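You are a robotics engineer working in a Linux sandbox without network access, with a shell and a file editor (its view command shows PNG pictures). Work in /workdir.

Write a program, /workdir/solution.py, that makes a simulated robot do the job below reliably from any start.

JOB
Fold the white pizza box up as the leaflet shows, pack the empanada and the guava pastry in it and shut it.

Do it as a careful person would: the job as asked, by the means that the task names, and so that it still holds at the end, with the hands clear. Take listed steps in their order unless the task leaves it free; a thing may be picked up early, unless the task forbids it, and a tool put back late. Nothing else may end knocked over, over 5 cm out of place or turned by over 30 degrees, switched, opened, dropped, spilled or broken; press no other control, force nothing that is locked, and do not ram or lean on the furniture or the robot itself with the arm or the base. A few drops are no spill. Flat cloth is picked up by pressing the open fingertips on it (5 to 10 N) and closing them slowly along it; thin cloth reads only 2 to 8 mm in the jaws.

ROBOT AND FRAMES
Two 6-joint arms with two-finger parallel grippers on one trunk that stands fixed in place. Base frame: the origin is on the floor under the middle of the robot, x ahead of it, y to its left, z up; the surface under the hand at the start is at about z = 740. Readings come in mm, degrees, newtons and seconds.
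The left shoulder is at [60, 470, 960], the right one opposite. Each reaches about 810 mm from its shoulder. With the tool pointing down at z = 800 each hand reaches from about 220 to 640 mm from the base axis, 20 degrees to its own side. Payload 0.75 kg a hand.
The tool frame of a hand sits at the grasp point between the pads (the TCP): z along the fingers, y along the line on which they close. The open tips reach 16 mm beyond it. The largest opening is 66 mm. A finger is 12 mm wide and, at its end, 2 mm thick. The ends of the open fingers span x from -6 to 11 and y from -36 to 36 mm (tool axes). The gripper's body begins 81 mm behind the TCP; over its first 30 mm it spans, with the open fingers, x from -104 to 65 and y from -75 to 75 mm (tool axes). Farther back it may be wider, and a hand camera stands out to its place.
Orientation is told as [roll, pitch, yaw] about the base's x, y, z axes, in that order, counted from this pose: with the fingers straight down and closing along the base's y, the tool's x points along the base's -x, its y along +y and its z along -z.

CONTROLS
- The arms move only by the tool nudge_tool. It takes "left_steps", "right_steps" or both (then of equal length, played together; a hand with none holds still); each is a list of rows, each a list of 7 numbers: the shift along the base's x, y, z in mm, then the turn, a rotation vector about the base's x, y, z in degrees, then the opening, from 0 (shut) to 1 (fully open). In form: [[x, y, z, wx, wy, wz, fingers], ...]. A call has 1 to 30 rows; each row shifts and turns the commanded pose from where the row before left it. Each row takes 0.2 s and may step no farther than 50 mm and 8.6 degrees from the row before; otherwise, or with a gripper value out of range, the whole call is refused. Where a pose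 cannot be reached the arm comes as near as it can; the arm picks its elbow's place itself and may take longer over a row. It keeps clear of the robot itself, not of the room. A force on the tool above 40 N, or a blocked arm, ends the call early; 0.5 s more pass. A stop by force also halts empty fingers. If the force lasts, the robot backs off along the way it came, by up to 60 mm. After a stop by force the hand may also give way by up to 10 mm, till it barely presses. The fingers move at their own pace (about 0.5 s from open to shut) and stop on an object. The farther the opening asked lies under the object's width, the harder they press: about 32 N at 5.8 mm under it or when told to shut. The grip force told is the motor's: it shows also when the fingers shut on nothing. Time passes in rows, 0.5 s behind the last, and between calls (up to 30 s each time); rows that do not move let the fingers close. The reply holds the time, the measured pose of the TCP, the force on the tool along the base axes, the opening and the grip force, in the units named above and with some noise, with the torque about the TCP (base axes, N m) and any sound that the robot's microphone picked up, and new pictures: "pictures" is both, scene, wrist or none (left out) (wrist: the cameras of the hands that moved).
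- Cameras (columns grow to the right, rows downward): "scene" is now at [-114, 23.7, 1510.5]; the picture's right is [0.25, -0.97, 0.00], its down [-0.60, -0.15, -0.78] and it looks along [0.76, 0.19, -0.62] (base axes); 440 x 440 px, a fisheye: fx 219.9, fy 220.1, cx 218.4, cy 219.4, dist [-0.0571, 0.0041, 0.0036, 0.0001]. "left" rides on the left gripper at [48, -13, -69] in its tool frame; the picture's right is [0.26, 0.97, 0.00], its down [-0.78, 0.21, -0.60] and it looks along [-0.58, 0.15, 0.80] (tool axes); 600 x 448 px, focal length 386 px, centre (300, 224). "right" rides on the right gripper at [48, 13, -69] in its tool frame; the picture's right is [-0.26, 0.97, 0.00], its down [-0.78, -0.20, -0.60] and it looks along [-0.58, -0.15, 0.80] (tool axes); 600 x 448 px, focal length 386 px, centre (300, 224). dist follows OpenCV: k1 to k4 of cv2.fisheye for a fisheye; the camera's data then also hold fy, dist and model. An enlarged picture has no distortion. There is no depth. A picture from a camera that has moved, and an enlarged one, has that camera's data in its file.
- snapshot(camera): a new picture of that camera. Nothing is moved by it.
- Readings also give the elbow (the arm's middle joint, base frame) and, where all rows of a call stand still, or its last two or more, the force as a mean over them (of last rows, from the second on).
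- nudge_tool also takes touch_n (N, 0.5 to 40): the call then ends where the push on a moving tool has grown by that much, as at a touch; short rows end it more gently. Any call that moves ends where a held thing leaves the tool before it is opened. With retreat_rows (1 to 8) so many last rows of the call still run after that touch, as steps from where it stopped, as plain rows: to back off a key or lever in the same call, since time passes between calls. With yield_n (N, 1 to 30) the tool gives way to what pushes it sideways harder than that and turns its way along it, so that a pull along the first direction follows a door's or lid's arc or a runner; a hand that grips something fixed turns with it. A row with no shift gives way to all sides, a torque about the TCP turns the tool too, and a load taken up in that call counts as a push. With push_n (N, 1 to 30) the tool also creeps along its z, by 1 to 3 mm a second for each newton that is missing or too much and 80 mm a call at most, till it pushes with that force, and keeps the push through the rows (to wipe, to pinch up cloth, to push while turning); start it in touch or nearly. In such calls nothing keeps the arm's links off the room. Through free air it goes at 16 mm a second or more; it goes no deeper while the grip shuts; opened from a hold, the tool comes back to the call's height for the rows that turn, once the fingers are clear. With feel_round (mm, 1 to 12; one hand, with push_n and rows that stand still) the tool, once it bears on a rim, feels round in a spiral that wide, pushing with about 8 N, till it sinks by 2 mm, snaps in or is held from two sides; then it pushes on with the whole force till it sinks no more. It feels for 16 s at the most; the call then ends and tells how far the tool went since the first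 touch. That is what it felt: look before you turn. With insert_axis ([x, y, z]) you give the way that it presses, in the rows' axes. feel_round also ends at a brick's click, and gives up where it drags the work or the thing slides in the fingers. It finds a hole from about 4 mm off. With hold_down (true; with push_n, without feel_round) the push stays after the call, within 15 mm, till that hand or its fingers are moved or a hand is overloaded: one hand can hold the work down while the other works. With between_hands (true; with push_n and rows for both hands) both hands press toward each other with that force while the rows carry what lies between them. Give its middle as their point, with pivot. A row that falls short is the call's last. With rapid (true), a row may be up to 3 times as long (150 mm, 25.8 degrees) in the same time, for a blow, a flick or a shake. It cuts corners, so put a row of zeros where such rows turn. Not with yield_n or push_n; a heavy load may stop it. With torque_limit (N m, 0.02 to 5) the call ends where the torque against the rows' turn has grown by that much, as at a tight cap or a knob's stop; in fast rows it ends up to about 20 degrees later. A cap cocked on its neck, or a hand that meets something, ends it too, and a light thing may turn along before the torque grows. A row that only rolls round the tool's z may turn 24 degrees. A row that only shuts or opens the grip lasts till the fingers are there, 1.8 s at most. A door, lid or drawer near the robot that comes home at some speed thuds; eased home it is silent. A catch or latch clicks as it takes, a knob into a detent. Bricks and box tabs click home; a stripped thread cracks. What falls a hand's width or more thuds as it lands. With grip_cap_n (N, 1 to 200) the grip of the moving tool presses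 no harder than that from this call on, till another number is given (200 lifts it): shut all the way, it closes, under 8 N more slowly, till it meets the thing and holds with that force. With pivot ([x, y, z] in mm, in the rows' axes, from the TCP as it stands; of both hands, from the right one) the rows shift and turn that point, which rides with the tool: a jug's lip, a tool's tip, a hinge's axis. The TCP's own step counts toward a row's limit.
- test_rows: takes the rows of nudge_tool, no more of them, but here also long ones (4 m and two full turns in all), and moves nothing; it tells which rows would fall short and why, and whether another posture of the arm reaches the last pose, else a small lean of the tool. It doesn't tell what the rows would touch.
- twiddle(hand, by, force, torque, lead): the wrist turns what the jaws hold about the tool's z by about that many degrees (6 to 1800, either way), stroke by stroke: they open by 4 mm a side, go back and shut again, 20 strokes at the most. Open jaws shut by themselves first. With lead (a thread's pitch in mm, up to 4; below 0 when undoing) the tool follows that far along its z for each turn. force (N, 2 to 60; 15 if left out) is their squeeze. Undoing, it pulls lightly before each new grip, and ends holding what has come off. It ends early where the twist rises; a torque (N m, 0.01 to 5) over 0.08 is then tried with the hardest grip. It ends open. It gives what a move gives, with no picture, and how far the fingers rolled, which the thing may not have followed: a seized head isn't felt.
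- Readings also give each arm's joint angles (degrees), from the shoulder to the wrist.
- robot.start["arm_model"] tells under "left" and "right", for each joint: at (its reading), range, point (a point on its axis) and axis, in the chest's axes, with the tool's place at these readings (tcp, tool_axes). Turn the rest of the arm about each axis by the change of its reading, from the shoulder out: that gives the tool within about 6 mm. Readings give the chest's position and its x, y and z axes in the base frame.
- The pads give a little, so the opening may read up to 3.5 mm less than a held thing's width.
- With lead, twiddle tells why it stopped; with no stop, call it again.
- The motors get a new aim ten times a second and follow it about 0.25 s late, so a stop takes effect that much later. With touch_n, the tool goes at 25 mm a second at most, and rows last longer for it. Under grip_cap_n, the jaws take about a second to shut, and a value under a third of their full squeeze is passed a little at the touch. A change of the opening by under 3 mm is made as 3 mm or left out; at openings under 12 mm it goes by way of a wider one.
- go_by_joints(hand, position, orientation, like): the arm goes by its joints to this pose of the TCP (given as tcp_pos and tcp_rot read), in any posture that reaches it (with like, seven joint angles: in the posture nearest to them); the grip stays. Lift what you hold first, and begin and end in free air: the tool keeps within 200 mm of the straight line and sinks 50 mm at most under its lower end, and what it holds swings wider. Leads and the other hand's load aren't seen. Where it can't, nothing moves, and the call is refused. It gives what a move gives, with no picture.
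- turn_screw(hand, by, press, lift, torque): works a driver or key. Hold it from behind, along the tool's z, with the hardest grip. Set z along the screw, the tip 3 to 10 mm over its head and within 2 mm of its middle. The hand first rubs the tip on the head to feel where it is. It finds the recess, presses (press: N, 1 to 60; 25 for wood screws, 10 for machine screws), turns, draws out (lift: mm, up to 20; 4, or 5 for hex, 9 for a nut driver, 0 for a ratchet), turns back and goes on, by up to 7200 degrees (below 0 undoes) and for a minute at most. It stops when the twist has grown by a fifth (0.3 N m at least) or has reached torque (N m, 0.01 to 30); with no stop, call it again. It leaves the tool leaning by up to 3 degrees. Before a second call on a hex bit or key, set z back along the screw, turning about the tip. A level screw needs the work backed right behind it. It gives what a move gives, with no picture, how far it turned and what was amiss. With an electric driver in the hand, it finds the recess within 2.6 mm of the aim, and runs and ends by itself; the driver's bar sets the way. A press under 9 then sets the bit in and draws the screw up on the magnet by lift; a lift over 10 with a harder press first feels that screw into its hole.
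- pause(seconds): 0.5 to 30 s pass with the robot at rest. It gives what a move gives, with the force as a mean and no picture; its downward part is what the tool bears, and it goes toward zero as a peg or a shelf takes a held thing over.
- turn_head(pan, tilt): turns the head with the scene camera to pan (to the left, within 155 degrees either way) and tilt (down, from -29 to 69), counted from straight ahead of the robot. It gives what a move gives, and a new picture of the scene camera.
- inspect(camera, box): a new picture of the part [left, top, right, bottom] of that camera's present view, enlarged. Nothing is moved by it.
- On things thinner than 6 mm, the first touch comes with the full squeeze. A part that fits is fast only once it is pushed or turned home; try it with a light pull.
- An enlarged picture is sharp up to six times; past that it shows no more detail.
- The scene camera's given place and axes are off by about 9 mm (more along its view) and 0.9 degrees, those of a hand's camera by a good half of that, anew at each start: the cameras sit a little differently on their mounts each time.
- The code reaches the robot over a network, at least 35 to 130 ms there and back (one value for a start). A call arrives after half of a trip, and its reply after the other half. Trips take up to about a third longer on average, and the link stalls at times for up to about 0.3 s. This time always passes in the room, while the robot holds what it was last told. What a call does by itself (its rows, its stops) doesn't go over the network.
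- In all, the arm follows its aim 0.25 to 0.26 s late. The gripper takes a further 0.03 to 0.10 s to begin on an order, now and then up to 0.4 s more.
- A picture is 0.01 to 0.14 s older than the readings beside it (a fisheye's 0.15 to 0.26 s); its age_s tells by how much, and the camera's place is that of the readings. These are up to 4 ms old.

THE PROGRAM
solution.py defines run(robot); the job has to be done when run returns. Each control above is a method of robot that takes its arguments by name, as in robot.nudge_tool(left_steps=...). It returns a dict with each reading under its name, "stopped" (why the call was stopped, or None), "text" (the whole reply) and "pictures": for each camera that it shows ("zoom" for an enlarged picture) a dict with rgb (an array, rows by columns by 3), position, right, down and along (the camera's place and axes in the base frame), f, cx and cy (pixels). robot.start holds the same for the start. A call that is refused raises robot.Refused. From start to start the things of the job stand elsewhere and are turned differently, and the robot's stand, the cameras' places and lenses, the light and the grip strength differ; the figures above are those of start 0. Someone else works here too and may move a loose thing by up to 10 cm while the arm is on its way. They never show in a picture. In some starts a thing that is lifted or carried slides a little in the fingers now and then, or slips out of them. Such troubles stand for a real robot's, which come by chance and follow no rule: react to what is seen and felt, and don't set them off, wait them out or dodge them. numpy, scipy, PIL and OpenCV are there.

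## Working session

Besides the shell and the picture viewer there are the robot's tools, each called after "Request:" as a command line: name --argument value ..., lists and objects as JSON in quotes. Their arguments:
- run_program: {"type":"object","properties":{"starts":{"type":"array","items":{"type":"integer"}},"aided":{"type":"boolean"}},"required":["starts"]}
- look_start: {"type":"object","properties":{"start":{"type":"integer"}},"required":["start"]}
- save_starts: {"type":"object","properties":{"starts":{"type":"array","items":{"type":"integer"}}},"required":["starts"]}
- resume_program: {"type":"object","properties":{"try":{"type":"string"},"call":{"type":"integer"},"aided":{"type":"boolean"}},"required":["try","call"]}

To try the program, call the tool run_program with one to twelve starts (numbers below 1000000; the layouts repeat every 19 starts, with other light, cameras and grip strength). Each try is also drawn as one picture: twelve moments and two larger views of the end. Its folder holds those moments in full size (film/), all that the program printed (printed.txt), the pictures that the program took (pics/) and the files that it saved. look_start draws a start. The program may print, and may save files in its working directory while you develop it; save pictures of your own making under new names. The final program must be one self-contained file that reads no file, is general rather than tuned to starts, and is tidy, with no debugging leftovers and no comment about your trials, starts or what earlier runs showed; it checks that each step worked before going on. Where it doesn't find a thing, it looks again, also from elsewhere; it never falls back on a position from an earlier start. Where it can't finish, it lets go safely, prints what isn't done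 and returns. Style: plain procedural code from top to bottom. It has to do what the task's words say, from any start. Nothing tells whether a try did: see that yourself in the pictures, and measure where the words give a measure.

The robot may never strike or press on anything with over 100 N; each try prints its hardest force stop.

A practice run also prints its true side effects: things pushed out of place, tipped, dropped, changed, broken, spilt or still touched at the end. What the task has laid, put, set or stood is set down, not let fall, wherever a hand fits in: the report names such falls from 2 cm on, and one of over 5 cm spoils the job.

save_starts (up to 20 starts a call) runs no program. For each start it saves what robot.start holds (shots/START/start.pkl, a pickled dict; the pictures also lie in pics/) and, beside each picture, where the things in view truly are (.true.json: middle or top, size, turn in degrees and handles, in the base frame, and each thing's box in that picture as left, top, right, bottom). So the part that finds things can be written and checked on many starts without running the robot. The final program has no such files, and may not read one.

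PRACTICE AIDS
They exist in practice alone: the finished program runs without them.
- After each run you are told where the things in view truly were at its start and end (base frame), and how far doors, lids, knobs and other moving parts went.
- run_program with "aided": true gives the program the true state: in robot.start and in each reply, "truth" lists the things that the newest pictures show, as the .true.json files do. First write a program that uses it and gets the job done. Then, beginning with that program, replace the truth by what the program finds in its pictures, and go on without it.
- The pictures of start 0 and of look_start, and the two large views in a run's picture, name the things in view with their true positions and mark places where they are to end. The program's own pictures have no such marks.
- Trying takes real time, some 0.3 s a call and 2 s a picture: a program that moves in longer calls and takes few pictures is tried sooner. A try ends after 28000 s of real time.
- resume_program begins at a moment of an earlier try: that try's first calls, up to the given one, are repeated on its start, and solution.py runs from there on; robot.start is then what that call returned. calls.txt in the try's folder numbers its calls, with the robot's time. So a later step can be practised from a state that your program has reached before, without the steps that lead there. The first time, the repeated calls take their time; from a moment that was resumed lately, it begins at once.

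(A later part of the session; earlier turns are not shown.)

```bash
cd /workdir/src; cat e_job.py
```

```text
'## Holding and sliding the box'
def press(hand,u,v,force,R,over=70):
    """The way down to pressing on the card with the shut fingertips."""
    return [raised(hand,over)]+[at((u,v,z),R) for z in(over,22,7)]+[at((u,v,CARD),R,push=(0,0,-force*f)) for f in(.4,.8,1)]
def look_again():
    """Looks where a hand has nudged the box; it is a hitch if the box has gone much farther."""
    before=S.box; look()
    if np.linalg.norm((S.box-before)*[1,1,1.5])>18: raise Hitch('the box has been moved')
def pin(hand,u,v,force,R):
    """Holds the box down with a hand, unless it does so there already, and looks where that has left the box."""
    goal=S.arm[hand].goal
    if not goal.push.any() or np.linalg.norm(tip(hand)[:2]-[u,v])>9 or np.linalg.norm(turn_vector(R@goal.R.T))>9:
        way=press(hand,u,v,force,R); excess=hurry(**{hand:way})[hand+'_wrist_force'][2]-force-5
        if excess>2: go(**{hand:way[-1]._replace(push=np.array([0,0,min(excess-force,-2)]))})
        look_again()
def braced(hand,force):
    """The holding hand's goal, leaning against a sideways force."""
    goal=S.arm[hand].goal; return goal._replace(push=goal.push*[0,0,1]+S.axes@force)
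def holding_card(hand): return S.reply[hand+'_grip_width']>.9
def step_back(*hands,height=75):
    """Takes hands up and out of the view."""
    hurry(**{hand:aside(hand,height) for hand in hands})
    for hand in hands:
        if np.linalg.norm(lag(hand))>10: jump(hand,*S.arm[hand].goal[:2])
def foothold(hand,way):
    """Where and how a hand can best press on the card to drag it along a way; None if it can't."""
    flat,rolled=S.fold['front']<15,S.rolled; yaw=way[-1][2]
    if hand=='left':
        R=upright(15,90,0) if flat or rolled else tilted(3,-26)
        rows=range(10,260,15) if flat else [42] if not rolled else range(175,260,15) if lid_height()<9 else []
    else:
        R=upright(25,90+yaw,yaw-90*rolled); rows=(-160,-145,-130) if flat else (-14,-29) if rolled and not S.packed else []
    def cost(point):
        tips=[placed(place,[*point,0]) for place in way]
        spans=np.array([reach(hand,p-16*R[:,2],R) for p in tips]); x=np.array(tips)[:,0]
        return 10*np.maximum(0,[spans-570,(320 if flat else 270)-spans,275-x,x-450]).max()+np.hypot(point[0],point[1]-rows[-1 if hand=='right' and flat else 0]-120*(hand=='left' and flat))
    points=[(u,v) for u in(range(-60,61,15) if flat else(-15,0,15)) for v in rows]
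    best=min(points,key=cost,default=None)
    if best and reach(hand,on_box(*best,0)-16*R[:,2],R)<598: return best,R
def stages(target): return np.linspace(S.box,target,2+int(abs(target[2]-S.box[2])/12))
def drag(target,*hands):
    """Hands that press on the card draw it to a place; they lean into its friction and make up for their lag."""
    way=stages(target); feet={hand:tip(hand) for hand in hands}; goals={hand:[] for hand in hands}
    for before,place in zip(way,way[1:]):
        set_box(place)
        for hand,foot in feet.items():
            goal=S.arm[hand].goal; shift=placed(place,foot)-placed(before,foot)
            push=goal.push-.45*goal.push[2]*shift/max(np.linalg.norm(shift),4)
            goals[hand]+=[goal._replace(p=placed(p,foot)-goal.R@goal.point,push=push) for p in(before,place)]
    go(step=12,**goals)
    ends={hand:way[-1] for hand,way in goals.items()}
    leads={hand:S.axes@(feet[hand]-tip(hand))-13*end.push/end.push[2] for hand,end in ends.items()}
    go(least=2,**{hand:end._replace(p=end.p+leads[hand]*[1,1,0]) for hand,end in ends.items()})
    go(**{hand:end._replace(push=end.push*[0,0,1]) for hand,end in ends.items()})
def clear_place(x):
    """A place for the blank, this far from the robot, that is in easy reach and clear of the baking sheet."""
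    food=survey_food()
    if len(food)<2: return np.array([x,175,0])
    a,b=(place[:2] for place in food.values())
    sheet=around([*(a+b)/2,bearing(*(a-b))],(-110,110),(-75,75))[[0,1,3,2],:2].astype(np.float32)
    def cost(place):
        overlap=max(cv2.pointPolygonTest(sheet,point[:2].tolist(),True) for point in placed(place,RIM[RIM[:,1]<-120]))
        return 5*max(0,overlap+10)+place[1]-2*place[2]
    return np.array(min(([x,y,yaw] for y in range(145,201,5) for yaw in(0,-5,-10)),key=cost))
def slide(target,slack=1):
    """Drags the box to a place under the fingertips; it takes both hands to turn it."""
    S.place=target
    for attempt in range(6):
        feet={hand:foot for hand in SIDE if (foot:=foothold(hand,stages(target)))}
        way=np.array(target if len(feet)==2 else [*target[:2],S.box[2]]); miss=way-S.box
        if not feet or max(np.hypot(*miss[:2])/8,abs(miss[2])/3)<slack+attempt/6: return
        idle=[hand for hand in SIDE if hand not in feet and S.arm[hand].goal.push.any()]
        if idle: step_back(*idle)
        hurry(**{hand:press(hand,*point,7,R) for hand,(point,R) in feet.items()})
        drag(way,*feet)
        step_back(*feet); look()
    raise Hitch('the box does not slide to its place')
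def get_ready():
    """Finds the blank, draws it to where both hands reach it, and calibrates on it."""
    S.head=np.zeros(6)
    for arm in S.arm.values(): arm.offset=arm.mount=np.zeros(6)
    for hand,s in SIDE.items(): jump(hand,[300,-430*s,1000],upright(0,0,30*s))
    find_blank(); S.found_x=max(S.found_x,S.box[0]); slide(clear_place(350),3)
    S.calibrated=calibrate()
    return S.calibrated
'## Side walls and ears'
def blade(heading,roll,along):
    """For the edge that faces a heading: a function that places the outer finger of the open hand, and that heading."""
    outward=rz(heading)[:,0]
    def place(r,z,out=0,up=0,lean=12,grip=1):
        R=aim(lean,heading+180,roll)
        return at(rz(heading)@[r,along,z],R,grip,np.sign(R[:,1]@S.axes@outward),outward*out+[0,0,up])
    return place,outward
def curve(place,crease,level=0):
    """A function that places the finger on an arc round a crease, pushing toward it and along the arc."""
    def arc(angle,r,inward=0,onward=0,**how):
        c,s=cos_sin(angle); return place(crease+r*c,level+.5+r*s,-inward*c-onward*s,onward*c,**how)
    return arc
def touch_down(place,r):
    """Lands the left fingertip on the table and tells at what height it has met that."""
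    hurry(left=[raised('left',75),place(r,75,lean=6),place(r,20,lean=6)])
    way=[place(r,4,lean=6)]
    for z in(.5,-1.5,-3.5,-5.5):
        if go(left=way+[place(r,z,0,-4,lean=6)],step=10)['left_wrist_force'][2]>7.5: break
        way=[]
    return tip('left')[2]
def scoop(place,outward):
    """Bends a flat side wall up by pushing on its cut edge, and then gets the left fingertip under it."""
    force=15+S.attempt; give=.4*force; edge,length=129,47.5
    level=touch_down(place,edge+9); down=-1.5-S.attempt
    go(left=[place(edge,level,-5,down,lean=6),place(edge-give,level,-force,down,lean=4)],right=braced('right',outward*give),least=3)
    arc=curve(place,edge-give-length,level-.5)
    go(left=[arc(a,length-2*min(1,a/12),force,3.6*min(1,a/14),lean=2) for a in(3,8,14,22,29)],step=2.5)
    r,z=tip('left')@outward,min(tip('left')[2]-level,.7*length)
    go(left=[place(max(r+12,edge),level+z*.8,lean=6),place(edge+7,level+7,lean=20),place(edge+6,level,0,-3,lean=20)],step=10)
    edge=np.clip(r-np.sqrt(length**2-z**2)+length,edge-7,edge)
    go(left=place(edge-4,level,-8,-.5,lean=20),least=3)
    return curve(place,min(edge,tip('left')@outward+1)-length,level)
def fold_wall(side):
    """Raises a side wall and presses it far over for a while, so that it springs back to about upright."""
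    name='wall',side
    slide(clear_place(333 if side==FAR else np.clip(S.found_x,405,426)))
    pin('right',5,-48,20,tilted(5-5*side,42))
    place,outward=blade(90-90*side,-90,8 if side==FAR else -12)
    if S.fold[name]<20:
        arc=scoop(place,outward)
        go(left=[arc(a,r,8,2,lean=20) for a,r in((10,45),(20,43.5),(32,42.5),(45,42))],step=4.5)
    else:
        arc=curve(place,81.5); angle=np.clip(S.fold[name]-30,2,50)
        hurry(left=[place(135,75,lean=20),arc(angle,58,lean=20),arc(angle,42,lean=20)])
    over=[arc(a,36,0,push,lean=20,grip=.5) for a,push in((100,3),(120,4),(135,6),(145,7))]
    go(left=[arc(60,38,2,lean=20),arc(80,36,lean=20)]+over,right=braced('right',NONE),step=9,rest=2)
    wait(8)
    go(left=[arc(130,36,lean=20,grip=.5),arc(100,38,lean=20,grip=.5),arc(60,42,grip=.5),place(112,70,grip=.5)])
    step_back('left','right'); look({name:84}|{(ear,side):S.fold[ear,side] if S.attempt else -8 for ear in('front ear','back ear')})
    return S.fold[name]>76
def ear_arc(side,end,R,grip=0):
    """A function that places the fingers beside an ear (`end`: -1 front, 1 back) that is folded in by an angle."""
    def arc(angle,z=45,r=35):
        c,s=cos_sin(angle); return at((side*(83.5-r*s),end*(83.5+r*c),z),R,grip,depth=25)
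    return arc
def fold_front_ear(side):
    """The left fingers back the wall while the right ones sweep its front ear in."""
    name='front ear',side
    if side==FAR: slide(clear_place(340))
    pin('left',65 if side==FAR else -68,40,12,tilted(3,-16))
    arc=ear_arc(side,-1,tilted(15 if side==FAR else 0,22))
    hurry(right=[raised('right',70),arc(-55,95,46),arc(-55,45,46)])
    go(right=[arc(a) for a in(-25,0,20,50,75,95,112,124-4*side+3*S.attempt)],step=14,rest=2)
    wait(7)
    go(right=[arc(95),arc(65),arc(45),arc(45,95)])
    step_back('left','right'); look({name:87})
    return S.fold[name]>81-4*S.attempt
def fold_back_ear(side):
    """The left hand takes a back ear from above and turns it in."""
    name='back ear',side
    pin('right',0,-128,15,tilted(0,25))
    def grip(angle,opening,z=47): return ear_arc(side,1,aim(0,0,side*(angle-90)),opening)(angle,z,30)
    start=S.fold[name]
    hurry(left=[grip(start,.7,100),grip(start,.7)])
    go(left=grip(start,0),rest=2)
    go(left=[grip(a,0) for a in np.linspace(start,108,6)[1:]],swing=8,rest=4)
    go(left=[grip(85,0),grip(62,0)],swing=8)
    go(left=grip(62,.6),rest=1)
    step_back('left'); look({name:58})
    return S.fold[name]>40
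'## The front wall, which rolls over the ears'
WORK_PLACE=[331,80,2]
ROLLED={name:90 for group in FOLD_GROUPS[:5] for name in group}
def ray(angle):
    c,s=cos_sin(angle); return np.array([-c,s])
def on_front(wall,along,out=1.5):
    """(v, z) of a point on the outside of the front wall when that is raised by an angle."""
    return [-86.3,CARD/2]+along*ray(wall)+out*ray(wall-90)
def on_inner(wall,curl,along,out=1.5):
    """The same for the inner wall, which is curled over by a further angle."""
    return on_front(wall,48.2,0)+6.5*ray(wall+curl/2)+along*ray(wall+curl)+out*ray(wall+curl-90)
def prong(point,lean,push=(0,0),gap=66,finger=-1,u=0):
    """The right hand's goal with its outer (-1) or inner (1) fingertip at a point (v, z)."""
    return at((u,*point),aim(lean,90),gap/66,finger,(0,*push))
def hold_behind():
    """The left hand holds the floor down while the right one works on the front wall."""
    pin('left',0,42,14,tilted(3,-26))
def lane():
    """Where along the inner wall's edge a finger can lie low without touching the food before it."""
    pieces=[in_box(name,place) for name,place in survey_food().items()]
    spans=[points[points[:,1]>-300,0] for points in pieces if points[:,1].max()>-268]
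    return max(range(-50,51,5),key=lambda u:min([28]+[max(span.min()-u,u-span.max()) for span in spans])-abs(u)/50)
def front_is_up(): return S.fold['front']+2*S.fold['ridge']>32
def raise_front():
    """The left hand lifts the box by its far wall, so that a right finger gets under the front wall and raises it."""
    if front_is_up(): return True
    step_back('right'); u=lane(); lean=90-S.fold['wall',FAR]
    def grip(z,opening,tilt=0,force=0): return at((81.5+22*np.tan(np.radians(lean)),5,z),aim(lean+tilt,180,-90),opening,push=(0,0,-force))
    hurry(left=[raised('left',90),grip(90,.5),grip(62,.5)],right=[prong((-202,z),45,u=u) for z in(75,25)]); look_again()
    go(left=grip(22,.5),right=prong((-202,7),45,u=u),step=12)
    go(left=grip(22,0),rest=2)
    if not holding_card('left'): raise Hitch('the far wall is not in the jaws')
    go(left=grip(46,0,4),step=8)
    go(right=prong((-168,7),45,u=u),step=10)
    go(left=[grip(30,0),grip(22,0,0,3),grip(22,0,0,8)],right=[prong(on_front(wall,along),45,u=u*share) for wall,along,share in((14,80,1),(22,68,.6),(32,56,0))],step=10)
    go(right=[prong(on_front(wall,along),45,-3*ray(wall-90)) for wall,along in((45,50),(60,46),(75,44),(85,44))],step=10,rest=4)
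    go(right=[prong(point,45) for point in(on_front(60,43),(-135,28),(-195,60),(-215,110))],step=20)
    go(left=grip(24,.5),rest=1)
    step_back('left','right'); look({'front':41,'ridge':2})
    return front_is_up()
def crease_ridge():
    """Takes the inner wall so deep that the pads keep its own crease straight, and twists it up round the ridge's."""
    if not raise_front(): return False
    hold_behind()
    def grip(wall,total,opening=0,back=2.5,push=0):
        return at((0,*on_front(wall,48.2,0)+back*ray(total)),aim(90-total,90),opening,push=(0,0,-push))
    wall=S.fold['front']; total=np.clip(wall+2*S.fold['ridge'],45,90)
    hurry(right=[raised('right',110),grip(wall,total,.6,70)]); go(right=grip(wall,total,.6),step=12)
    go(right=grip(wall,total),rest=3)
    if not holding_card('right'): raise Hitch('the inner wall is not in the jaws')
    most=max(angle for angle in range(80,113) if angle==80 or reach('right',*grip(2,angle)[:2])<588)
    go(right=[grip(wall*(1-f)+2*f,total*(1-f)+most*f,push=5*f) for f in np.linspace(.2,1,5)],rest=2)
    wait(5)
    go(right=[grip(18,75),grip(36,82)])
    go(right=grip(36,82,.5),rest=1)
    go(right=[prong((-150,28),20),prong((-150,10),45),prong(on_front(8,43,2.5),45)],step=15,swing=8)
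    go(right=[prong(on_front(wall,43,2.5),45,-4*ray(wall-90)) for wall in(20,32,45,60,75,85)],step=10,rest=4)
    go(right=[prong(on_front(60,43),45),prong((-135,28),45),prong((-180,73),45)],step=20)
    step_back('right'); look({'front':41,'ridge':29})
    return S.fold['front']>25 and 2*S.fold['ridge']>35
def is_rolled():
    """A front wall that stays upright is held by its tabs, and it holds the side walls and their ears square."""
    if S.fold['front']>80:
        S.rolled=True; S.fold|=ROLLED; look()
    return S.rolled
def roll_front():
    """Rolls the inner wall down over the ears and clamps it to the front wall until its tabs click into the floor."""
    if is_rolled(): return True
    slide(WORK_PLACE); hold_behind()
    def poke(wall,curl,force,out=1.5): return prong(on_inner(wall,curl,25,out),30,-force*ray(wall+curl-90),50,1)
    def clasp(wall,curl,push,force):
        point=on_inner(wall,curl,np.interp(curl,[110,150],[25,32])); across=point-on_front(wall,np.interp(curl,[85,150],[34,18]))
        return prong(point,max(2,bearing(*across)),(push,-force),np.hypot(*across),1)
    def clamp(v,z,lean,opening,force=0): return at((0,v,z),aim(lean,90),opening,push=(0,0,-force))
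    wall=S.fold['front']; curl=np.clip(2*S.fold['ridge'],40,100)
    hurry(right=[prong((-150,z),30,gap=50,finger=1) for z in(130,95)]+[poke(wall,curl,0,14)])
< truncated lines 243-263 >
... hold_floor()
    arc=ear_arc(side,1,tilted(3 if side==FAR else -5,-22)); start=min(25,S.fold[name]-32)
    hurry(left=[raised('left',70),arc(start,95,42),arc(start,45,42)])
    go(left=[arc(a) for a in(50,75,95,110,122)],step=14,rest=2)
    wait(7)
    go(left=[arc(95),arc(65),arc(45),arc(45,95)])
    step_back('left'); look({name:92})
    return S.fold[name]>84
def lid_frame(wall,bend):
    """A point on the lid's crease and the lid's axes, when the back wall and the lid are folded by these angles."""
    return np.array([0,86.3,CARD/2])+rx(wall)@[0,47.7,0],rx(wall+bend)
def gripping(frame,crease,out,angle,inset,slant,opening,back,flip):
    """A grip on a panel that is folded by an angle round a crease of the lid; `out` points to its edge when flat."""
    origin,A=frame; out=np.array(out,float); line=np.cross(out,[0,0,1]); panel=A@turn(line*angle); c,s=cos_sin(slant)
    z=-(out*c+abs(line)*s); y=np.array([0,0,-flip])
    return at(origin+A@crease+panel@(out*inset-z*back),S.axes@panel@np.c_[np.cross(y,z),y,z],opening)
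def flap_grip(wall,bend,angle=0,opening=0,back=0): return gripping(lid_frame(wall,bend),[0,162,0],[0,1,0],angle,14,0,opening,back,1)
def loosen_lid():
    """Bends the flat lid up by pushing on the flap's edge, so that it stays clear of the table."""
    if lid_height()>25: return True
    hold_floor()
    place,outward=blade(90,0,0)
    level=touch_down(place,343); ease=np.clip(S.reply['left_wrist_force'][2]-7,0,12)
    S.arm['left'].heading*=0
    go(left=place(329,min(level,0)-1,-6-S.attempt,ease/2,lean=6),least=3)
    arc=curve(place,tip('left')@outward-200.5)
    go(left=[arc(a,r,force+S.attempt,lean=lean) for a,r,force,lean in((1,200,6,6),(4,200,6,6),(10,199.5,6,8),(18,199,6,12),(27,198,5,16),(36,197,4,20),(44,197,3,26))],step=14,rest=5)
    go(left=[arc(30,200,lean=28),arc(16,204,lean=35),place(352,25,lean=45)],step=20)
    hurry(left=place(352,110,lean=45)); look({'lid':12})
    return lid_height()>14
def raise_back():
    """Takes the lid by its flap and raises the back wall with it."""
    hold_floor()
    wall,bend,height=S.fold['back'],S.fold['lid'],lid_height()
    if height<75:
        place,_=blade(90,0,0); low=max(5,height-30); wall,bend=4,34
        hurry(left=[raised('left',110),place(352,110,lean=45),place(352,low+15,lean=45)])
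        go(left=[place(346,low,lean=50),place(312,low,lean=52),place(308,low+18,lean=56),flap_grip(4,30,0,1)],step=14,swing=8)
    else:
        hurry(left=[raised('left',height+60),flap_grip(wall,bend,0,1,70),flap_grip(wall,bend,0,1)])
    go(left=flap_grip(wall,bend),rest=2)
    go(left=[flap_grip(*x) for x in((12,50),(22,70),(26,88))],swing=8,rest=10)
    go(left=[flap_grip(*x) for x in((50,62),(75,40),(90,29))],swing=8)
    wait(5)
    go(left=[flap_grip(72,33),flap_grip(50,37)])
    go(left=flap_grip(50,37,0,1),rest=2)
    go(left=flap_grip(50,37,0,1,60))
    step_back('left',height=290); look({'back':42,'lid':36})
    return S.fold['back']>25 and S.fold['back']+S.fold['lid']>62
def fold_wing(side):
    """Takes a wing of the lid by its end and twists it far over, so that it springs back to square."""
    name='wing',side
    hold_floor()
    frame=lid_frame(S.fold['back'],S.fold['lid']); start=S.fold[name]
    def grip(angle,opening,back=0): return gripping(frame,[77.5*side,133,0],[side,0,0],angle,24,62 if side==FAR else 64,opening,back,side)
    opening=1 if start<45 else .5
    hurry(left=[raised('left',290),grip(start,opening,65)])
    go(left=grip(start,opening))
    go(left=grip(start,0),rest=2)
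    go(left=[grip(a,0) for a in np.linspace(start,160+2*S.attempt,8)[1:]],swing=8,rest=2)
    wait(7)
    go(left=grip(156,.2),rest=1)
    go(left=[grip(angle,.25,back) for angle,back in((145,10),(120,22),(98,40),(94,65))],swing=8)
    step_back('left',height=290); look({name:88})
    return S.fold[name]>83
def fold_flap():
    """Takes the flap and bends it over while the lid is laid back, which leaves the box open for packing."""
    hold_floor()
    wall,bend,start=S.fold['back'],S.fold['lid'],S.fold['flap']
    def grip(share,angle,opening,back=0): return flap_grip(wall*share,8+(bend-8)*share,angle,opening,back)
    hurry(left=[raised('left',290),grip(1,start,1,60)])
    go(left=grip(1,start,1))
    go(left=grip(1,start,0),rest=2)
    go(left=[grip(share,max(start,125*(1-share)),0) for share in(.8,.6,.4,.2,0)],swing=8,rest=2)
    wait(5)
    wall,bend=40,24
    go(left=[grip(share,angle,0) for share,angle in((.15,100),(.3,80),(.42,72))],swing=8)
    go(left=grip(.42,72,.3),rest=1)
    go(left=grip(.42,72,.3,70))
    step_back('left',height=200); step_back('right'); look({'back':10,'lid':21,'flap':69})
    return S.fold['flap']>50
'## Packing'
def survey_food(wanted=tuple(FOOD)):
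    """Looks for the food: on the right of the table, then all over it, and then with the head turned elsewhere."""
    food={}; right,middle,whole=((250,660),(-430,-20)),((220,560),(-120,300)),((200,720),(-520,520))
    for view,patch in[(S.home,right),(S.home,middle),(S.home,whole)]+[(view,whole) for view in VIEWS[1:]]:
        turn_head(view)
        for name,(place,_) in find_food(true_camera(head_picture(around(NONE,*patch)))).items(): food.setdefault(name,place)
        if all(name in food for name in wanted): break
    turn_head(S.home)
    return food
def in_box(name,place):
    """The points of a piece that lies at a place, on the box's axes."""
    return (placed(place,FOOD[name])-on_box(0,0,0))@S.axes
def is_packed(name,place): return (abs(in_box(name,place)[:,:2]-[0,2])<69).all()
def food_grip(name,place):
    """The tool's axes for taking a piece across its width, and the way that its length points, to the left."""
    heading=(place[2]+30)%180-30; straight=np.sign(np.cos(np.radians(place[2]-heading)))
    usual=3*straight if name=='empanada' else 0
    def axes(cant): return rz(heading)@rx(-cant)@upright(17,0,0)
    cant=min(usual+np.array([0,4,-4,8,-8,12,-12]),key=lambda c:abs(c-usual)+max(0,reach('right',placed(place,[0,0,25]),axes(c))-585))
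    return axes(cant),heading
def lies_at(name,place,picture):
    """Whether the orange in a hand camera's picture fills the outline that the piece has at a place."""
    camera=true_camera(picture); outline=np.zeros_like(picture['dark'])
    cv2.fillConvexPoly(outline,cv2.convexHull(project(camera,placed(place,FOOD[name]+[0,0,4])).astype(np.int32)),1)
    warm=warmth(picture); clear=picture['dark']==0
    inside,about=warm[(outline>0)&clear],warm[(cv2.dilate(outline,np.ones((81,81)))>outline)&clear]
    level=np.percentile(about,30)+.4; note('   lies',(inside>level).mean(),(about>level).mean())
    return (inside>level).mean()-(about>level).mean()>.65-.15*S.attempt
def pack(name):
    """Takes a piece gently by its sides, carries it low to the box and sets it down on its side of the floor."""
    food=survey_food((name,))
    if name not in food: raise Hitch(f'the {name} is not to be seen')
    place=food[name]
    if S.attempt>1 and is_packed(name,place):
        S.packed[name]=place; return True
    for attempt in range(3):
        R,heading=food_grip(name,place)
        above=free(placed(place,[0,0,15])-R@[-50,0,135],R)
        reply=hurry(right=above,rest=1,pictures='wrist')
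        seen=find_food(true_camera(hand_picture('right',reply)))
        if name not in seen: raise Hitch(f'the {name} is not where it was')
        moved=np.linalg.norm(seen[name][0][:2]-place[:2]); place=seen[name][0]; note(name,food[name],seen[name])
        if moved<20: break
    R,heading=food_grip(name,place); low=33*abs(R[2,1])+1.5
    def over(place,R,z,opening,force=0): return Goal(placed(place,[0,0,z+low])-R@[3.4,0,16],R,opening,np.array([0,0,-force]),np.array([3.4,0,16]))
    go(right=over(place,R,55,1))
    reply=go(right=over(place,R,32,1),step=12,rest=1,pictures='wrist')
    if not lies_at(name,place,hand_picture('right',reply)): raise Hitch(f'the {name} has been moved')
    go(right=[over(place,R,12,1),over(place,R,4,1,1)],step=5,rest=1)
    go(right=over(place,R,4,0,1),rest=9,grip_cap_n=5)
    if not 40<S.reply['right_grip_width']<62: raise Hitch(f'the {name} is not in the jaws')
    go(right=[over(place,R,14,0),over(place,R,40,0)],step=8); look()
    spin=S.box[2]+90-heading; turned=rz(spin)@R
    if name=='empanada': u=33*np.sign(np.cos(np.radians(place[2]-heading)))
    else:
        other=in_box('empanada',S.packed['empanada'])[:,0]; side=-np.sign(other.mean())
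        u=side*np.clip((side*other).max()+38,24,34)
    def at_box(v,z,opening=0,force=0): return over(on_box(u,v,0).tolist()[:2]+[0],turned,z,opening,force)
    rise=[at_box(-170,40),at_box(-150,62)] if in_box(name,place)[:,1].max()<-92 else [over(place,R,60,0)]
    go(right=rise+[at_box(2,62)],step=25)
    go(right=[at_box(2,12),at_box(2,CARD,0,1)],step=8,rest=1)
    opening=min(.94,(S.reply['right_grip_width']+10)/66)
    go(right=at_box(2,CARD+1,opening),rest=2,grip_cap_n=200)
    go(right=at_box(2,60,opening),step=12)
    step_back('right'); look()
    seen=find_food(true_camera(head_picture(around(S.box,(-100,130),(-110,110)))),CARD); note(seen)
    if name not in seen: return False
    S.packed[name]=seen[name][0]
    return is_packed(name,seen[name][0])
'## Shutting'
def is_shut():
    """The box is shut if the food does not show and the lid lies flat on an upright back wall."""
    patches=orange_patches(true_camera(head_picture(around(S.box,(-100,130),(-110,110)))))
    hidden=not any(np.linalg.norm(middle-on_box(0,0,15))<70 for _,middle in patches)
    look({'back':88,'lid':92,'flap':88} if hidden else {'back':48,'lid':38,'flap':72})
    return hidden and S.fold['back']>80 and S.fold['back']+S.fold['lid']>172
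def shut_lid():
    """The left hand pushes the back wall up and the lid down; the right one holds the box, then tucks the flap in."""
    if S.attempt and is_shut(): return True
    def horn(v,z,force=0,brace=0,gap=16): return at((0,v,z),aim(42,90),gap/66,1,(0,brace,-force))
    def outside(wall,bend,along,clear=0):
        origin,A=lid_frame(wall,bend); return origin+A@[0,along,-2.5-clear],A[:,2]
    def shove(wall,bend,along,lean,clear=0,force=0):
        point,normal=outside(wall,bend,along,clear); return at(point,aim(lean,-90),push=normal*force)
    def heave(wall,gap=0,height=42): return at([0,86.3,CARD/2]+rx(wall)@[0,height,-2],aim(63,-90),gap/66,1,rx(wall)@[0,0,wall/18])
    def clasp(bend,force=4,behind=4,wall=90):
        low=[0,86.3,CARD/2]+rx(wall)@[0,30,-2]
        along=min(np.arange(30,70,.25),key=lambda r:abs(np.linalg.norm(outside(wall,bend,r)[0]-low)-66))
        point,normal=outside(wall,bend,along); across=point-low
        return at(point,aim(bearing(-across[1],across[2]),-90),1,-1,normal*force-[0,behind,0])
    def tuck(bend,flap,along=20,force=0,clear=0):
        origin,A=lid_frame(90,bend); return at(origin+A@([0,162,0]+rx(flap)@[0,along,-2.5-clear]),aim(45,90),push=(0,force,0))
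    wall,bend=S.fold['back'],S.fold['lid']
    behind=[at((0,330,190),aim(55,-90)),shove(wall,bend,200,60,45),shove(wall,bend,140,60,35)]
    hurry(right=[raised('right',80),horn(-105,80),horn(-97,58)],left=[raised('left',190)]+behind)
    go(right=[horn(-75,58),horn(-75,46,10)],step=8,rest=2); look_again()
    pushes=[shove(w,max(b,bend),along,62,force=1) for w,b,along in((22,26,128),(32,35,80),(36,36,40),(42,35,8)) if w>wall+8]
    go(left=pushes+[heave(max(wall,52)),heave(70),heave(88),heave(88,33),heave(88,66,37)],right=horn(-75,46,10,3),step=12)
    go(left=[clasp(max(38,bend),wall=88)]+[clasp(b) for b in(44,52,58) if b>bend],right=horn(-75,46,10,6),step=7)
    go(left=clasp(59,0,0),right=horn(-75,46,5),least=2)
    go(right=horn(-75,48,gap=30),least=3)
    go(right=[horn(-77,60,gap=30),horn(-110,72,gap=30),at((0,-150,90),aim(45,90))],step=14)
    look({'back':88,'lid':50})
    bend=S.fold['lid']+S.fold['back']-90; flap=S.fold['flap']
    go(right=tuck(bend,flap,clear=22),step=20)
    go(right=[tuck(bend,flap+5),tuck(bend+4,88,20,1),tuck(64,97,20,3)],left=[clasp(bend,2,1),clasp(bend+4,3,4),clasp(64,4,6)],step=8)
    for force in(4,7,10):
        go(right=[tuck(68,100,20,force),tuck(73,102,20,force),tuck(78,102,17,force),tuck(82,98,13,force-2)],left=[clasp(68,4,6),clasp(73,5,6),clasp(78,6,6),clasp(83,6,5)],step=8,rest=1)
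        if S.reply['left_wrist_force'][2]<14: break
        go(right=tuck(68,100,17,force),left=clasp(66,3,5),step=12)
    else: raise Hitch('the flap does not go in')
    go(right=[tuck(82,98,12,0,15),at((0,-125,100),aim(45,90))],left=clasp(84,6,1),step=14)
    go(left=clasp(90,12,1),step=5,rest=3)
    wait(5)
    go(left=raised('left',45),step=4)
    step_back('left','right',height=130); wait(3)
    return is_shut()
'## The job'
STEPS=[('get the blank ready',get_ready),('fold the far side wall',fold_wall,FAR),('fold the near side wall',fold_wall,NEAR),
 ('fold the near front ear',fold_front_ear,NEAR),('fold the far front ear',fold_front_ear,FAR),('fold the near back ear',fold_back_ear,NEAR),('fold the far back ear',fold_back_ear,FAR),
 ('raise the front wall',raise_front),('crease its ridge',crease_ridge),('roll the front wall in',roll_front),('crease the far back ear',crease_back_ear,FAR),('crease the near back ear',crease_back_ear,NEAR),
 ('loosen the lid',loosen_lid),('raise the back wall',raise_back),('fold the near wing',fold_wing,NEAR),('fold the far wing',fold_wing,FAR),('fold the flap',fold_flap),
 ('pack the empanada',pack,'empanada'),('pack the guava pastry',pack,'pastry'),('shut the lid',shut_lid)]
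def let_go():
    """Opens what grips and draws the hands back along their fingers; one that holds the box down goes last."""
    for hand in sorted(SIDE,key=holding_card,reverse=True):
        arm=S.arm[hand]
        for attempt in range(3):
            try:
                stay(hand)
                go(grip_cap_n=200,rest=3,**{hand:arm.goal._replace(grip=1.*holding_card(hand))})
                go(step=15,**{hand:arm.goal._replace(p=arm.goal.p-50*arm.goal.R[:,2]+[0,0,10])})
                step_back(hand,height=250 if hand=='left' else 120)
                jump(hand,*arm.goal[:2])
                break
            except Hitch as hitch: print(f'While the {hand} hand let go: {hitch}')
def work(what,step,*arguments):
    """Tries a step until it has worked, four times at the most."""
    for S.attempt in range(4):
        try:
            if S.attempt and step is not get_ready: look(S.fold); slide(S.place,3)
            if step(*arguments): return True
            print(f'Could not yet {what}.')
        except(Hitch,ValueError,IndexError,cv2.error) as hitch:
            print(f'Could not yet {what}: {hitch}'); let_go()
    return False
def run(robot):
    """Works through the steps in the leaflet's order, and stops at one that cannot be done."""
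    begin(robot)
    for done,step in enumerate(STEPS):
        if not work(*step):
            let_go(); print('Not done:',', '.join(what for what,*_ in STEPS[done:])); return
    print('The box is folded, packed and shut.')
```

View /workdir/runs/095_start109/film.png

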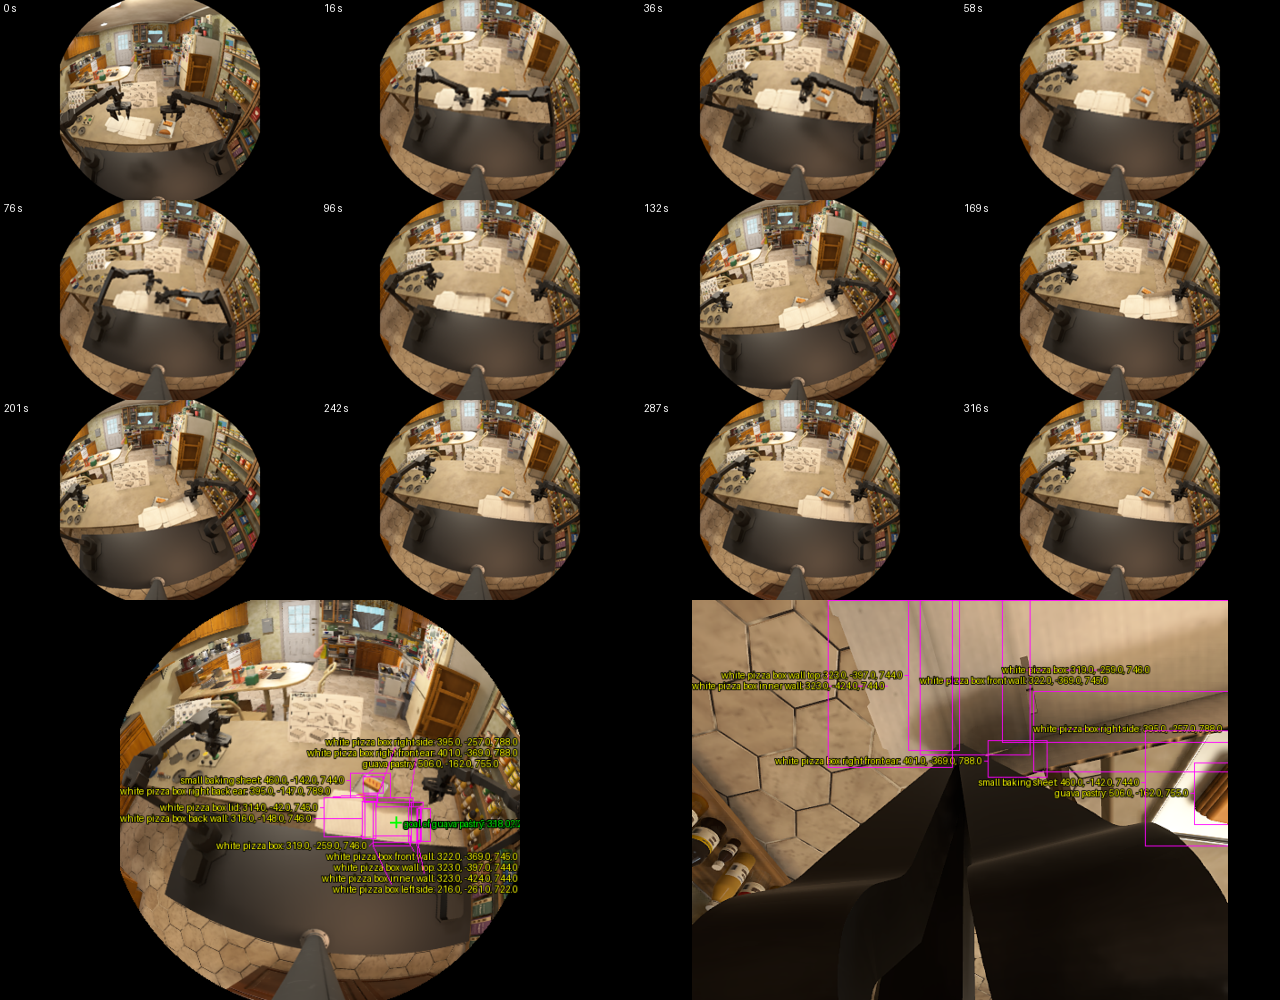

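```bash
cd /workdir; cat runs/094_start102/printed.txt; ls runs/094_start102/pics | tail -40; tail -60 runs/094_start102/calls.txt | cut -c1-200; sed -n 240,266p src/e_job.py
```

```text
Could not yet fold the near front ear.
Could not yet fold the near front ear.
Could not yet fold the near front ear.
Could not yet fold the near front ear.
Not done: fold the near front ear, fold the far front ear, fold the near back ear, fold the far back ear, raise the front wall, crease its ridge, roll the front wall in, crease the far back ear, crease the near back ear, loosen the lid, raise the back wall, fold the near wing, fold the far wing, fold the flap, pack the empanada, pack the guava pastry, shut the lid
019_right.json
019_right.png
022_zoom.json
022_zoom.png
023_zoom.json
023_zoom.png
026_zoom.json
026_zoom.png
043_zoom.json
043_zoom.png
044_zoom.json
044_zoom.png
052_zoom.json
052_zoom.png
055_zoom.json
055_zoom.png
071_zoom.json
071_zoom.png
074_zoom.json
074_zoom.png
082_zoom.json
082_zoom.png
083_zoom.json
083_zoom.png
086_zoom.json
086_zoom.png
093_zoom.json
093_zoom.png
094_zoom.json
094_zoom.png
097_zoom.json
097_zoom.png
104_zoom.json
104_zoom.png
105_zoom.json
105_zoom.png
109_zoom.json
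109_zoom.png
116_zoom.json
116_zoom.png
39 83.6 s nudge_tool
40 83.7 s inspect
41 89.1 s nudge_tool
42 89.2 s inspect
43 93.6 s nudge_tool
44 94.8 s nudge_tool
45 96.6 s nudge_tool
46 99.6 s nudge_tool
47 101.4 s nudge_tool
48 102.6 s nudge_tool
49 105.2 s nudge_tool
50 108.2 s nudge_tool
51 116.8 s pause
52 118.6 s nudge_tool
53 122.4 s nudge_tool
54 122.5 s inspect
55 127.6 s nudge_tool
56 127.7 s inspect
57 132.2 s nudge_tool
58 135.7 s nudge_tool
59 143.2 s pause
60 144.8 s nudge_tool
61 148.3 s nudge_tool
62 148.3 s inspect
63 149.2 s inspect
64 153.0 s nudge_tool
65 153.1 s inspect
66 157.4 s nudge_tool
67 160.8 s nudge_tool
68 168.4 s pause
69 170.0 s nudge_tool
70 173.6 s nudge_tool
71 173.7 s inspect
72 174.5 s inspect
73 178.2 s nudge_tool
74 178.3 s inspect
75 182.7 s nudge_tool
76 186.1 s nudge_tool
77 193.7 s pause
78 195.3 s nudge_tool
79 198.7 s nudge_tool
80 198.8 s inspect
81 199.5 s inspect
82 203.3 s nudge_tool
83 204.2 s nudge_tool
84 204.2 s inspect
85 208.7 s nudge_tool
86 212.3 s nudge_tool
87 219.9 s pause
88 221.7 s nudge_tool
89 225.2 s nudge_tool
90 225.2 s inspect
91 227.2 s nudge_tool
92 228.6 s nudge_tool
93 229.6 s nudge_tool
94 230.4 s go_by_joints
95 231.8 s nudge_tool
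96 233.2 s nudge_tool
97 234.4 s nudge_tool
98 235.2 s go_by_joints
    def clamp(v,z,lean,opening,force=0): return at((0,v,z),aim(lean,90),opening,push=(0,0,-force))
    wall=S.fold['front']; curl=np.clip(2*S.fold['ridge'],40,100)
    hurry(right=[prong((-150,z),30,gap=50,finger=1) for z in(130,95)]+[poke(wall,curl,0,14)])
    way=[poke(wall,curl,0),poke(58,max(curl,60),2),poke(71,max(curl,64),2)]
    way+=[clasp(w,max(c,curl),*forces) for w,c,*forces in((82,74,3,3),(86,84,4,4),(87,94,4,6),(88,104,4,8),(88,116,3,9),(89,128,3,9),(89,140,2,8),(89,153,2,6),(89,167,2,5))]
    creep('right',way)
    def seat():
        go(right=[clamp(-80,16,0,.42),clamp(-80,12,-6,.42)],least=2,rest=2,loose=True)
        if 'click' in go(right=clamp(-83,12,-6,0),rest=4,grip_cap_n=200,loose=True)['text']: return True
        return S.reply['right_grip_width']<12 and any('click' in go(right=clamp(-85,12,-4,0,force),least=2,rest=6,grip_cap_n=squeeze,loose=True)['text'] for squeeze,force in((14,4),(11,6),(9,8),(7,8)))
    clicked=any(seat() for attempt in range(4))
    go(right=clamp(-83,16,0,.5),rest=2,grip_cap_n=200,loose=True)
    step_back('right'); look(S.fold|(ROLLED if clicked else {'front':41,'ridge':29}))
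    return is_rolled()
'## Back wall, lid, wings and flap'
def hold_floor():
    """The right hand holds the box's floor down while the left one works on the lid."""
    if S.arm['left'].goal.push.any(): step_back('left')
    slide(WORK_PLACE,1 if lid_height()<9 else 2)
    pin('right',0,-14,16,aim(24,90,-90))
def crease_back_ear(side):
    """Presses a back ear well over, so that it stays square to its wall and the back wall can close on it."""
    name='back ear',side
    hold_floor()
    arc=ear_arc(side,1,tilted(3 if side==FAR else -5,-22)); start=min(25,S.fold[name]-32)
    hurry(left=[raised('left',70),arc(start,95,42),arc(start,45,42)])
    go(left=[arc(a) for a in(50,75,95,110,122)],step=14,rest=2)
```

```bash
cd /workdir/src; cat b_model.py d_track.py
```

```text
'## The blank and how it folds'
def mirrored(half): return half+[(-u,v) for u,v in half[::-1]]
OUTLINE=mirrored([(61,334.5),(72.5,296),(77.5,295.5),(77.5,288),(116.5,273),(116.5,183),(110,170),(101,156.5),(91,146),(85,141.5),(77.5,140),(77.5,134),(81,134),(81,84),(84.5,84),(84.5,138),(117,138),(127.3,118),(127.3,83.5),(129,83.5),(129,-83),(127.3,-83),(127,-123),(116.5,-142),(84.5,-142),(84.5,-83),(82,-83),(82,-134.5),(78.5,-134.5),(75.5,-186),(61.5,-186),(60,-189),(29,-189),(27.5,-186)])
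SLOTS=[[(26.5,-77),(26.5,-81.5),(63,-81.5),(63,-77)],[(-63,-77),(-63,-81.5),(-26.5,-81.5),(-26.5,-77)]]
'# For each panel: what it hangs on, a point of that crease, the way from the crease to its edge, and its corners.'
PANELS={'floor':(None,None,None,mirrored([(81.5,86.3),(81.5,-86.3)])),
 'front':('floor',(0,-86.3),(0,-1),mirrored([(82,-86.3),(82,-134.5)])),
 'ridge':('front',(0,-134.5),(0,-1),mirrored([(78.5,-134.5),(78.5,-141)])),
 'inner':('ridge',(0,-141),(0,-1),mirrored([(78.5,-141),(75.5,-186)])),
 'back':('floor',(0,86.3),(0,1),mirrored([(81,86.3),(81,134)])),
 'lid':('back',(0,134),(0,1),mirrored([(77.5,134),(77.5,296)])),
 'flap':('lid',(0,296),(0,1),mirrored([(72.5,296),(61,334.5)]))}
NEAR,FAR=-1,1
for side in(NEAR,FAR):
    for part,parent,crease,out,corners in(('wall','floor',(81.5,0),(1,0),[(81.5,83.5),(129,83.5),(129,-83.5),(81.5,-83.5)]),
      ('back ear',('wall',side),(0,83.5),(0,1),[(84.5,83.5),(84.5,138),(117,138),(127.3,118),(127.3,83.5)]),
      ('front ear',('wall',side),(0,-83.5),(0,-1),[(84.5,-83.5),(84.5,-142),(116.5,-142),(127,-123),(127.3,-83.5)]),
      ('wing','lid',(77.5,0),(1,0),[(77.5,140),(85,141.5),(91,146),(101,156.5),(110,170),(116.5,183),(116.5,273),(77.5,288)])):
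        PANELS[part,side]=(parent,*(np.multiply(points,[side,1]) for points in(crease,out,corners)))
def panel_pose(name,state):
    """The turn and the shift that take a panel from the flat blank to where it is in a state, or in many states.

    A state has the floor's x, y and yaw and the angle of each fold; the ridge's two creases bend alike.
    """
    parent,crease,out,_=PANELS[name]
    if parent is None:
        return turn(np.multiply.outer(state['yaw'],[0,0,1])),np.stack(np.broadcast_arrays(state['x'],state['y'],TABLE),-1)[...,None]
    A,shift=panel_pose(parent,state); pivot=np.c_[[*crease,CARD/2]]
    R=turn(np.multiply.outer(state['ridge' if name=='inner' else name],[out[1],-out[0],0]))
    return A@R,A@(pivot-R@pivot)+shift
def lid_height():
    """How high the flap's edge is over the table."""
    return np.sin(np.radians(np.cumsum([S.fold[name] for name in('back','lid','flap')])))@[47.7,162,38.5]
def hangs_on(name,folds): return name is not None and (name in folds or hangs_on(PANELS[name][0],folds))
'## Following the box through its folds'
PLACE=('x','y','yaw')
'# The folds that are looked for together; the first five groups are locked once the front wall is rolled in.'
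FOLD_GROUPS=[['front','ridge']]+[[(part,side)] for part in('wall','front ear','back ear') for side in(NEAR,FAR)]+[['back','lid'],[('wing',NEAR)],[('wing',FAR)],['flap']]
'# The contrast at which an edge counts half, and the scores from which a fit is beyond doubt or will do.'
FAINT_EDGE=.055
SURE_FIT,FAIR_FIT=.13,.1
def panel_edges(name):
    """Points on a panel's edges, their directions, and their weights: a cut edge shows better than a crease."""
    corners=np.array(PANELS[name][3],float); rows=[]
    for a,b in zip(corners,np.roll(corners,-1,0)):
        length=np.linalg.norm(b-a)
        for point in np.linspace(a,b,2*round(length/8)+1)[1::2]:
            cut=cv2.pointPolygonTest(np.float32(OUTLINE),point,True)<2
            rows.append([*point,CARD/2,*(b-a)/length,0,1 if cut else .25])
    rows=np.transpose(rows)
    return rows[:3],rows[3:6],rows[6]
EDGES={name:panel_edges(name) for name in PANELS}
def edge_maps(picture):
    """For twelve directions: how well each pixel speaks for an edge that runs that way, from blunt to sharp."""
    shade=np.log(picture['rgb'][...,2].astype(np.float32)+20); rows,columns=np.mgrid[-8:9,-8:9]; energy=[]
    for c,s in np.transpose(cos_sin(np.arange(0,180,15))):
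        across,along=rows*c-columns*s,rows*s+columns*c; bell=np.exp(-across**2/2-(along/3)**2/2)
        filters=across*bell,(across**2-np.average(across**2,weights=bell))*bell
        energy.append(np.hypot(*(cv2.filter2D(shade,-1,f*2/abs(f).sum()) for f in filters)))
    energy=np.array(energy); peak=cv2.dilate(energy.max(0),np.ones((3,3)))
    sharp=energy**2/(energy**2+FAINT_EDGE**2)*(energy/(peak+1e-6))**3
    clear=np.pad(cv2.dilate(picture['dark'],np.ones((3,3)))[4:-4,4:-4]==0,4)
    def blunted(size): return np.array([cv2.GaussianBlur(cv2.dilate(layer,np.ones((size,size))),(0,0),size/3.5) for layer in sharp])
    return (blunted(7)-.5)*clear,(blunted(3)-.48)*clear,(sharp-.3)*clear
def joined(parts):
    """Joins the columns that belong to several panels, of which some come in many states."""
    states=np.broadcast_shapes(*(part.shape[:-2] for part in parts))
    return np.concatenate([np.broadcast_to(part,states+part.shape[-2:]) for part in parts],-1)
def edge_points(state,names):
    """The points on the edges of these panels and their directions, in the base frame, as columns."""
    poses={name:panel_pose(name,state) for name in names}
    return joined([R@EDGES[name][0]+shift for name,(R,shift) in poses.items()]),joined([R@EDGES[name][1] for name,(R,_) in poses.items()])
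def edge_weights(camera,state,names):
    """What each of those points counts: nothing if a panel hides it, and little if its own is seen edge-on."""
    points,_=edge_points(state,names); seen=points[...,2:,:]>TABLE-3; weights={}
    for name,(*_,corners) in PANELS.items():
        R,shift=panel_pose(name,state); back=np.swapaxes(R,-1,-2)
        start,eye=(back@(p-shift)-np.c_[[0,0,CARD/2]] for p in(points,camera['position'][:,None]))
        height,above=start[...,2:,:],eye[...,2:,:]; hit=start+(eye-start)*height/(height-above)
        normals=(np.roll(corners,-1,0)-corners)@[[0,1],[-1,0]]
        sides=normals@hit[...,:2,:]>(normals*corners).sum(1)[:,None]
        seen=seen&((height*np.sign(above)>-2)|(np.ptp(1*sides,axis=-2,keepdims=True)>0))
        weights[name]=EDGES[name][2]*np.minimum(1,.35+abs(above)/300)
    return (joined([weights[name] for name in names])*seen)[...,0,:]
def edge_pixels(camera,state,names):
    """Where a camera sees those points, and the way that their edges run there."""
    points,along=(np.swapaxes(x,-1,-2) for x in edge_points(state,names)); pixels=project(camera,points)
    return pixels,project(camera,points+along)-pixels
def votes_at(maps,pixels,ways):
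    """What the edge maps say at some pixels for edges that run these ways."""
    column,row=np.moveaxis(np.clip(np.round(pixels).astype(int),0,np.array(maps.shape[:0:-1])-1),-1,0)
    return maps[np.round(bearing(ways[...,0],ways[...,1])/15).astype(int)%12,row,column]
def support(camera,maps,state,trials,guess):
    """How well the edges that move with some trial values show at each, less a little for straying from a guess."""
    names=[name for name in PANELS if 'x' in trials or hangs_on(name,trials)]
    pixels,ways=edge_pixels(camera,state|trials,names); votes=votes_at(maps,pixels,ways)
    weights=edge_weights(camera,state if 'x' in trials else state|trials,names)*(votes!=0)*np.minimum(1,np.linalg.norm(ways,axis=-1)*1000/camera['f'])
    stray=sum(np.log1p(((values-guess[key])/(3 if key=='yaw' else 10))**2) for key,values in trials.items())
    return (votes*weights).sum(-1)-.7*stray,weights.sum(-1)
def search(camera,maps,state,guess,choices):
    """Sets some values of a state to those of all their choices that fit best."""
    trials=dict(zip(choices,(grid.ravel() for grid in np.meshgrid(*choices.values()))))
    best=support(camera,maps,state,trials,guess)[0].argmax()
    state.update({key:values[best] for key,values in trials.items()})
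def polish(camera,maps,state,guess,spreads):
    """Moves all values of a state at once so that each edge comes to lie on the nearest one in the picture."""
    nudges=.1*np.eye(len(spreads)+1); steps=np.arange(-6,6.1,.5); stiffness=np.array(list(spreads.values()))**-2.
    for width in(3,3,2,2,1.5,1.5,1):
        pixels,ways=edge_pixels(camera,state|{key:state[key]+nudge for key,nudge in zip(spreads,nudges)},PANELS)
        across=ways[-1]@[[0,1],[-1,0]]/np.linalg.norm(ways[-1],axis=1)[:,None]
        slopes=((pixels[:-1]-pixels[-1])*across).sum(-1)/.1
        pulls=np.maximum(0,votes_at(maps,pixels[-1,:,None]+across[:,None]*steps[:,None],ways[-1,:,None]))*np.exp(-.5*(steps/width)**2)
        misses=pulls**3@steps/((pulls**3).sum(1)+1e-9); weighted=slopes*edge_weights(camera,state,PANELS)*pulls.max(1)
        change=np.linalg.solve(weighted@slopes.T+np.diag(stiffness),weighted@misses+stiffness*[guess[key]-state[key] for key in spreads])
        state.update({key:state[key]+step for key,step in zip(spreads,change)})
def track(picture,guess,open_folds):
    """The state of the box in a picture, near a guess but for the open folds, and how well its edges show."""
    camera=true_camera(picture); coarse,blunt,sharp=edge_maps(picture); fits=[]
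    groups=FOLD_GROUPS[5*S.rolled:]
    spreads={key:12 if key in open_folds else 3 for group in groups for key in group}|dict.fromkeys(PLACE,50)
    def near(state,step,count): return {key:state[key]+np.arange(-count,count+1)*step/(3.5 if key=='yaw' else 1) for key in PLACE}
    for moved in(False,True):
        state=dict(guess)
        if moved:
            search(camera,coarse,state,guess,near(state,6,6)); search(camera,blunt,state,guess,near(state,2,3))
        for group in groups:
            choices={key:np.r_[guess[key],0:105:3*len(group)] for key in group if key in open_folds}
            if choices: search(camera,blunt,state,guess,choices)
        polish(camera,sharp,state,guess,spreads)
        fits.append((*support(camera,sharp,state,{key:state[key] for key in spreads},guess),state))
    score,count,state=max(fits,key=lambda fit:fit[0])
    return state,score/max(count,80)
def box_picture(margin,*states):
    """A picture of the head camera that takes in the box in some states."""
    points=np.hstack([edge_points(state,PANELS)[0] for state in states]+[around(S.box,(-110,110),(-150,150)).T]).T
    return head_picture(np.vstack([points+[x,y,0] for x in(-margin,margin) for y in(-margin,margin)]))
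def look(expected={}):
    """Notes where the box is and how it is folded; a step may have left the expected folds at any angle."""
    if not S.calibrated: return find_blank()
    before=S.fold|dict(zip(PLACE,S.box)); guess=before|expected
    state,score=track(box_picture(25,before,guess),guess,expected)
    for view in[S.home]+VIEWS[1:]:
        if score>=(SURE_FIT if view==S.home else FAIR_FIT): break
        turn_head(view); picture=box_picture(120,guess)
        starts=[guess|dict(zip(PLACE,S.box+(x,y,yaw))) for x in(-72,0,72) for y in(-72,0,72) for yaw in(-20,0,20)]
        found,_=max((track(picture,start,S.fold) for start in starts),key=lambda fit:fit[1])
        turn_head(S.home)
        state,score=max((state,score),track(box_picture(25,found),found,S.fold),key=lambda fit:fit[1])
    note('   score',score)
    if score<FAIR_FIT: raise Hitch('the box is not to be seen')
    set_box([state.pop(key) for key in PLACE]); S.fold=state
```

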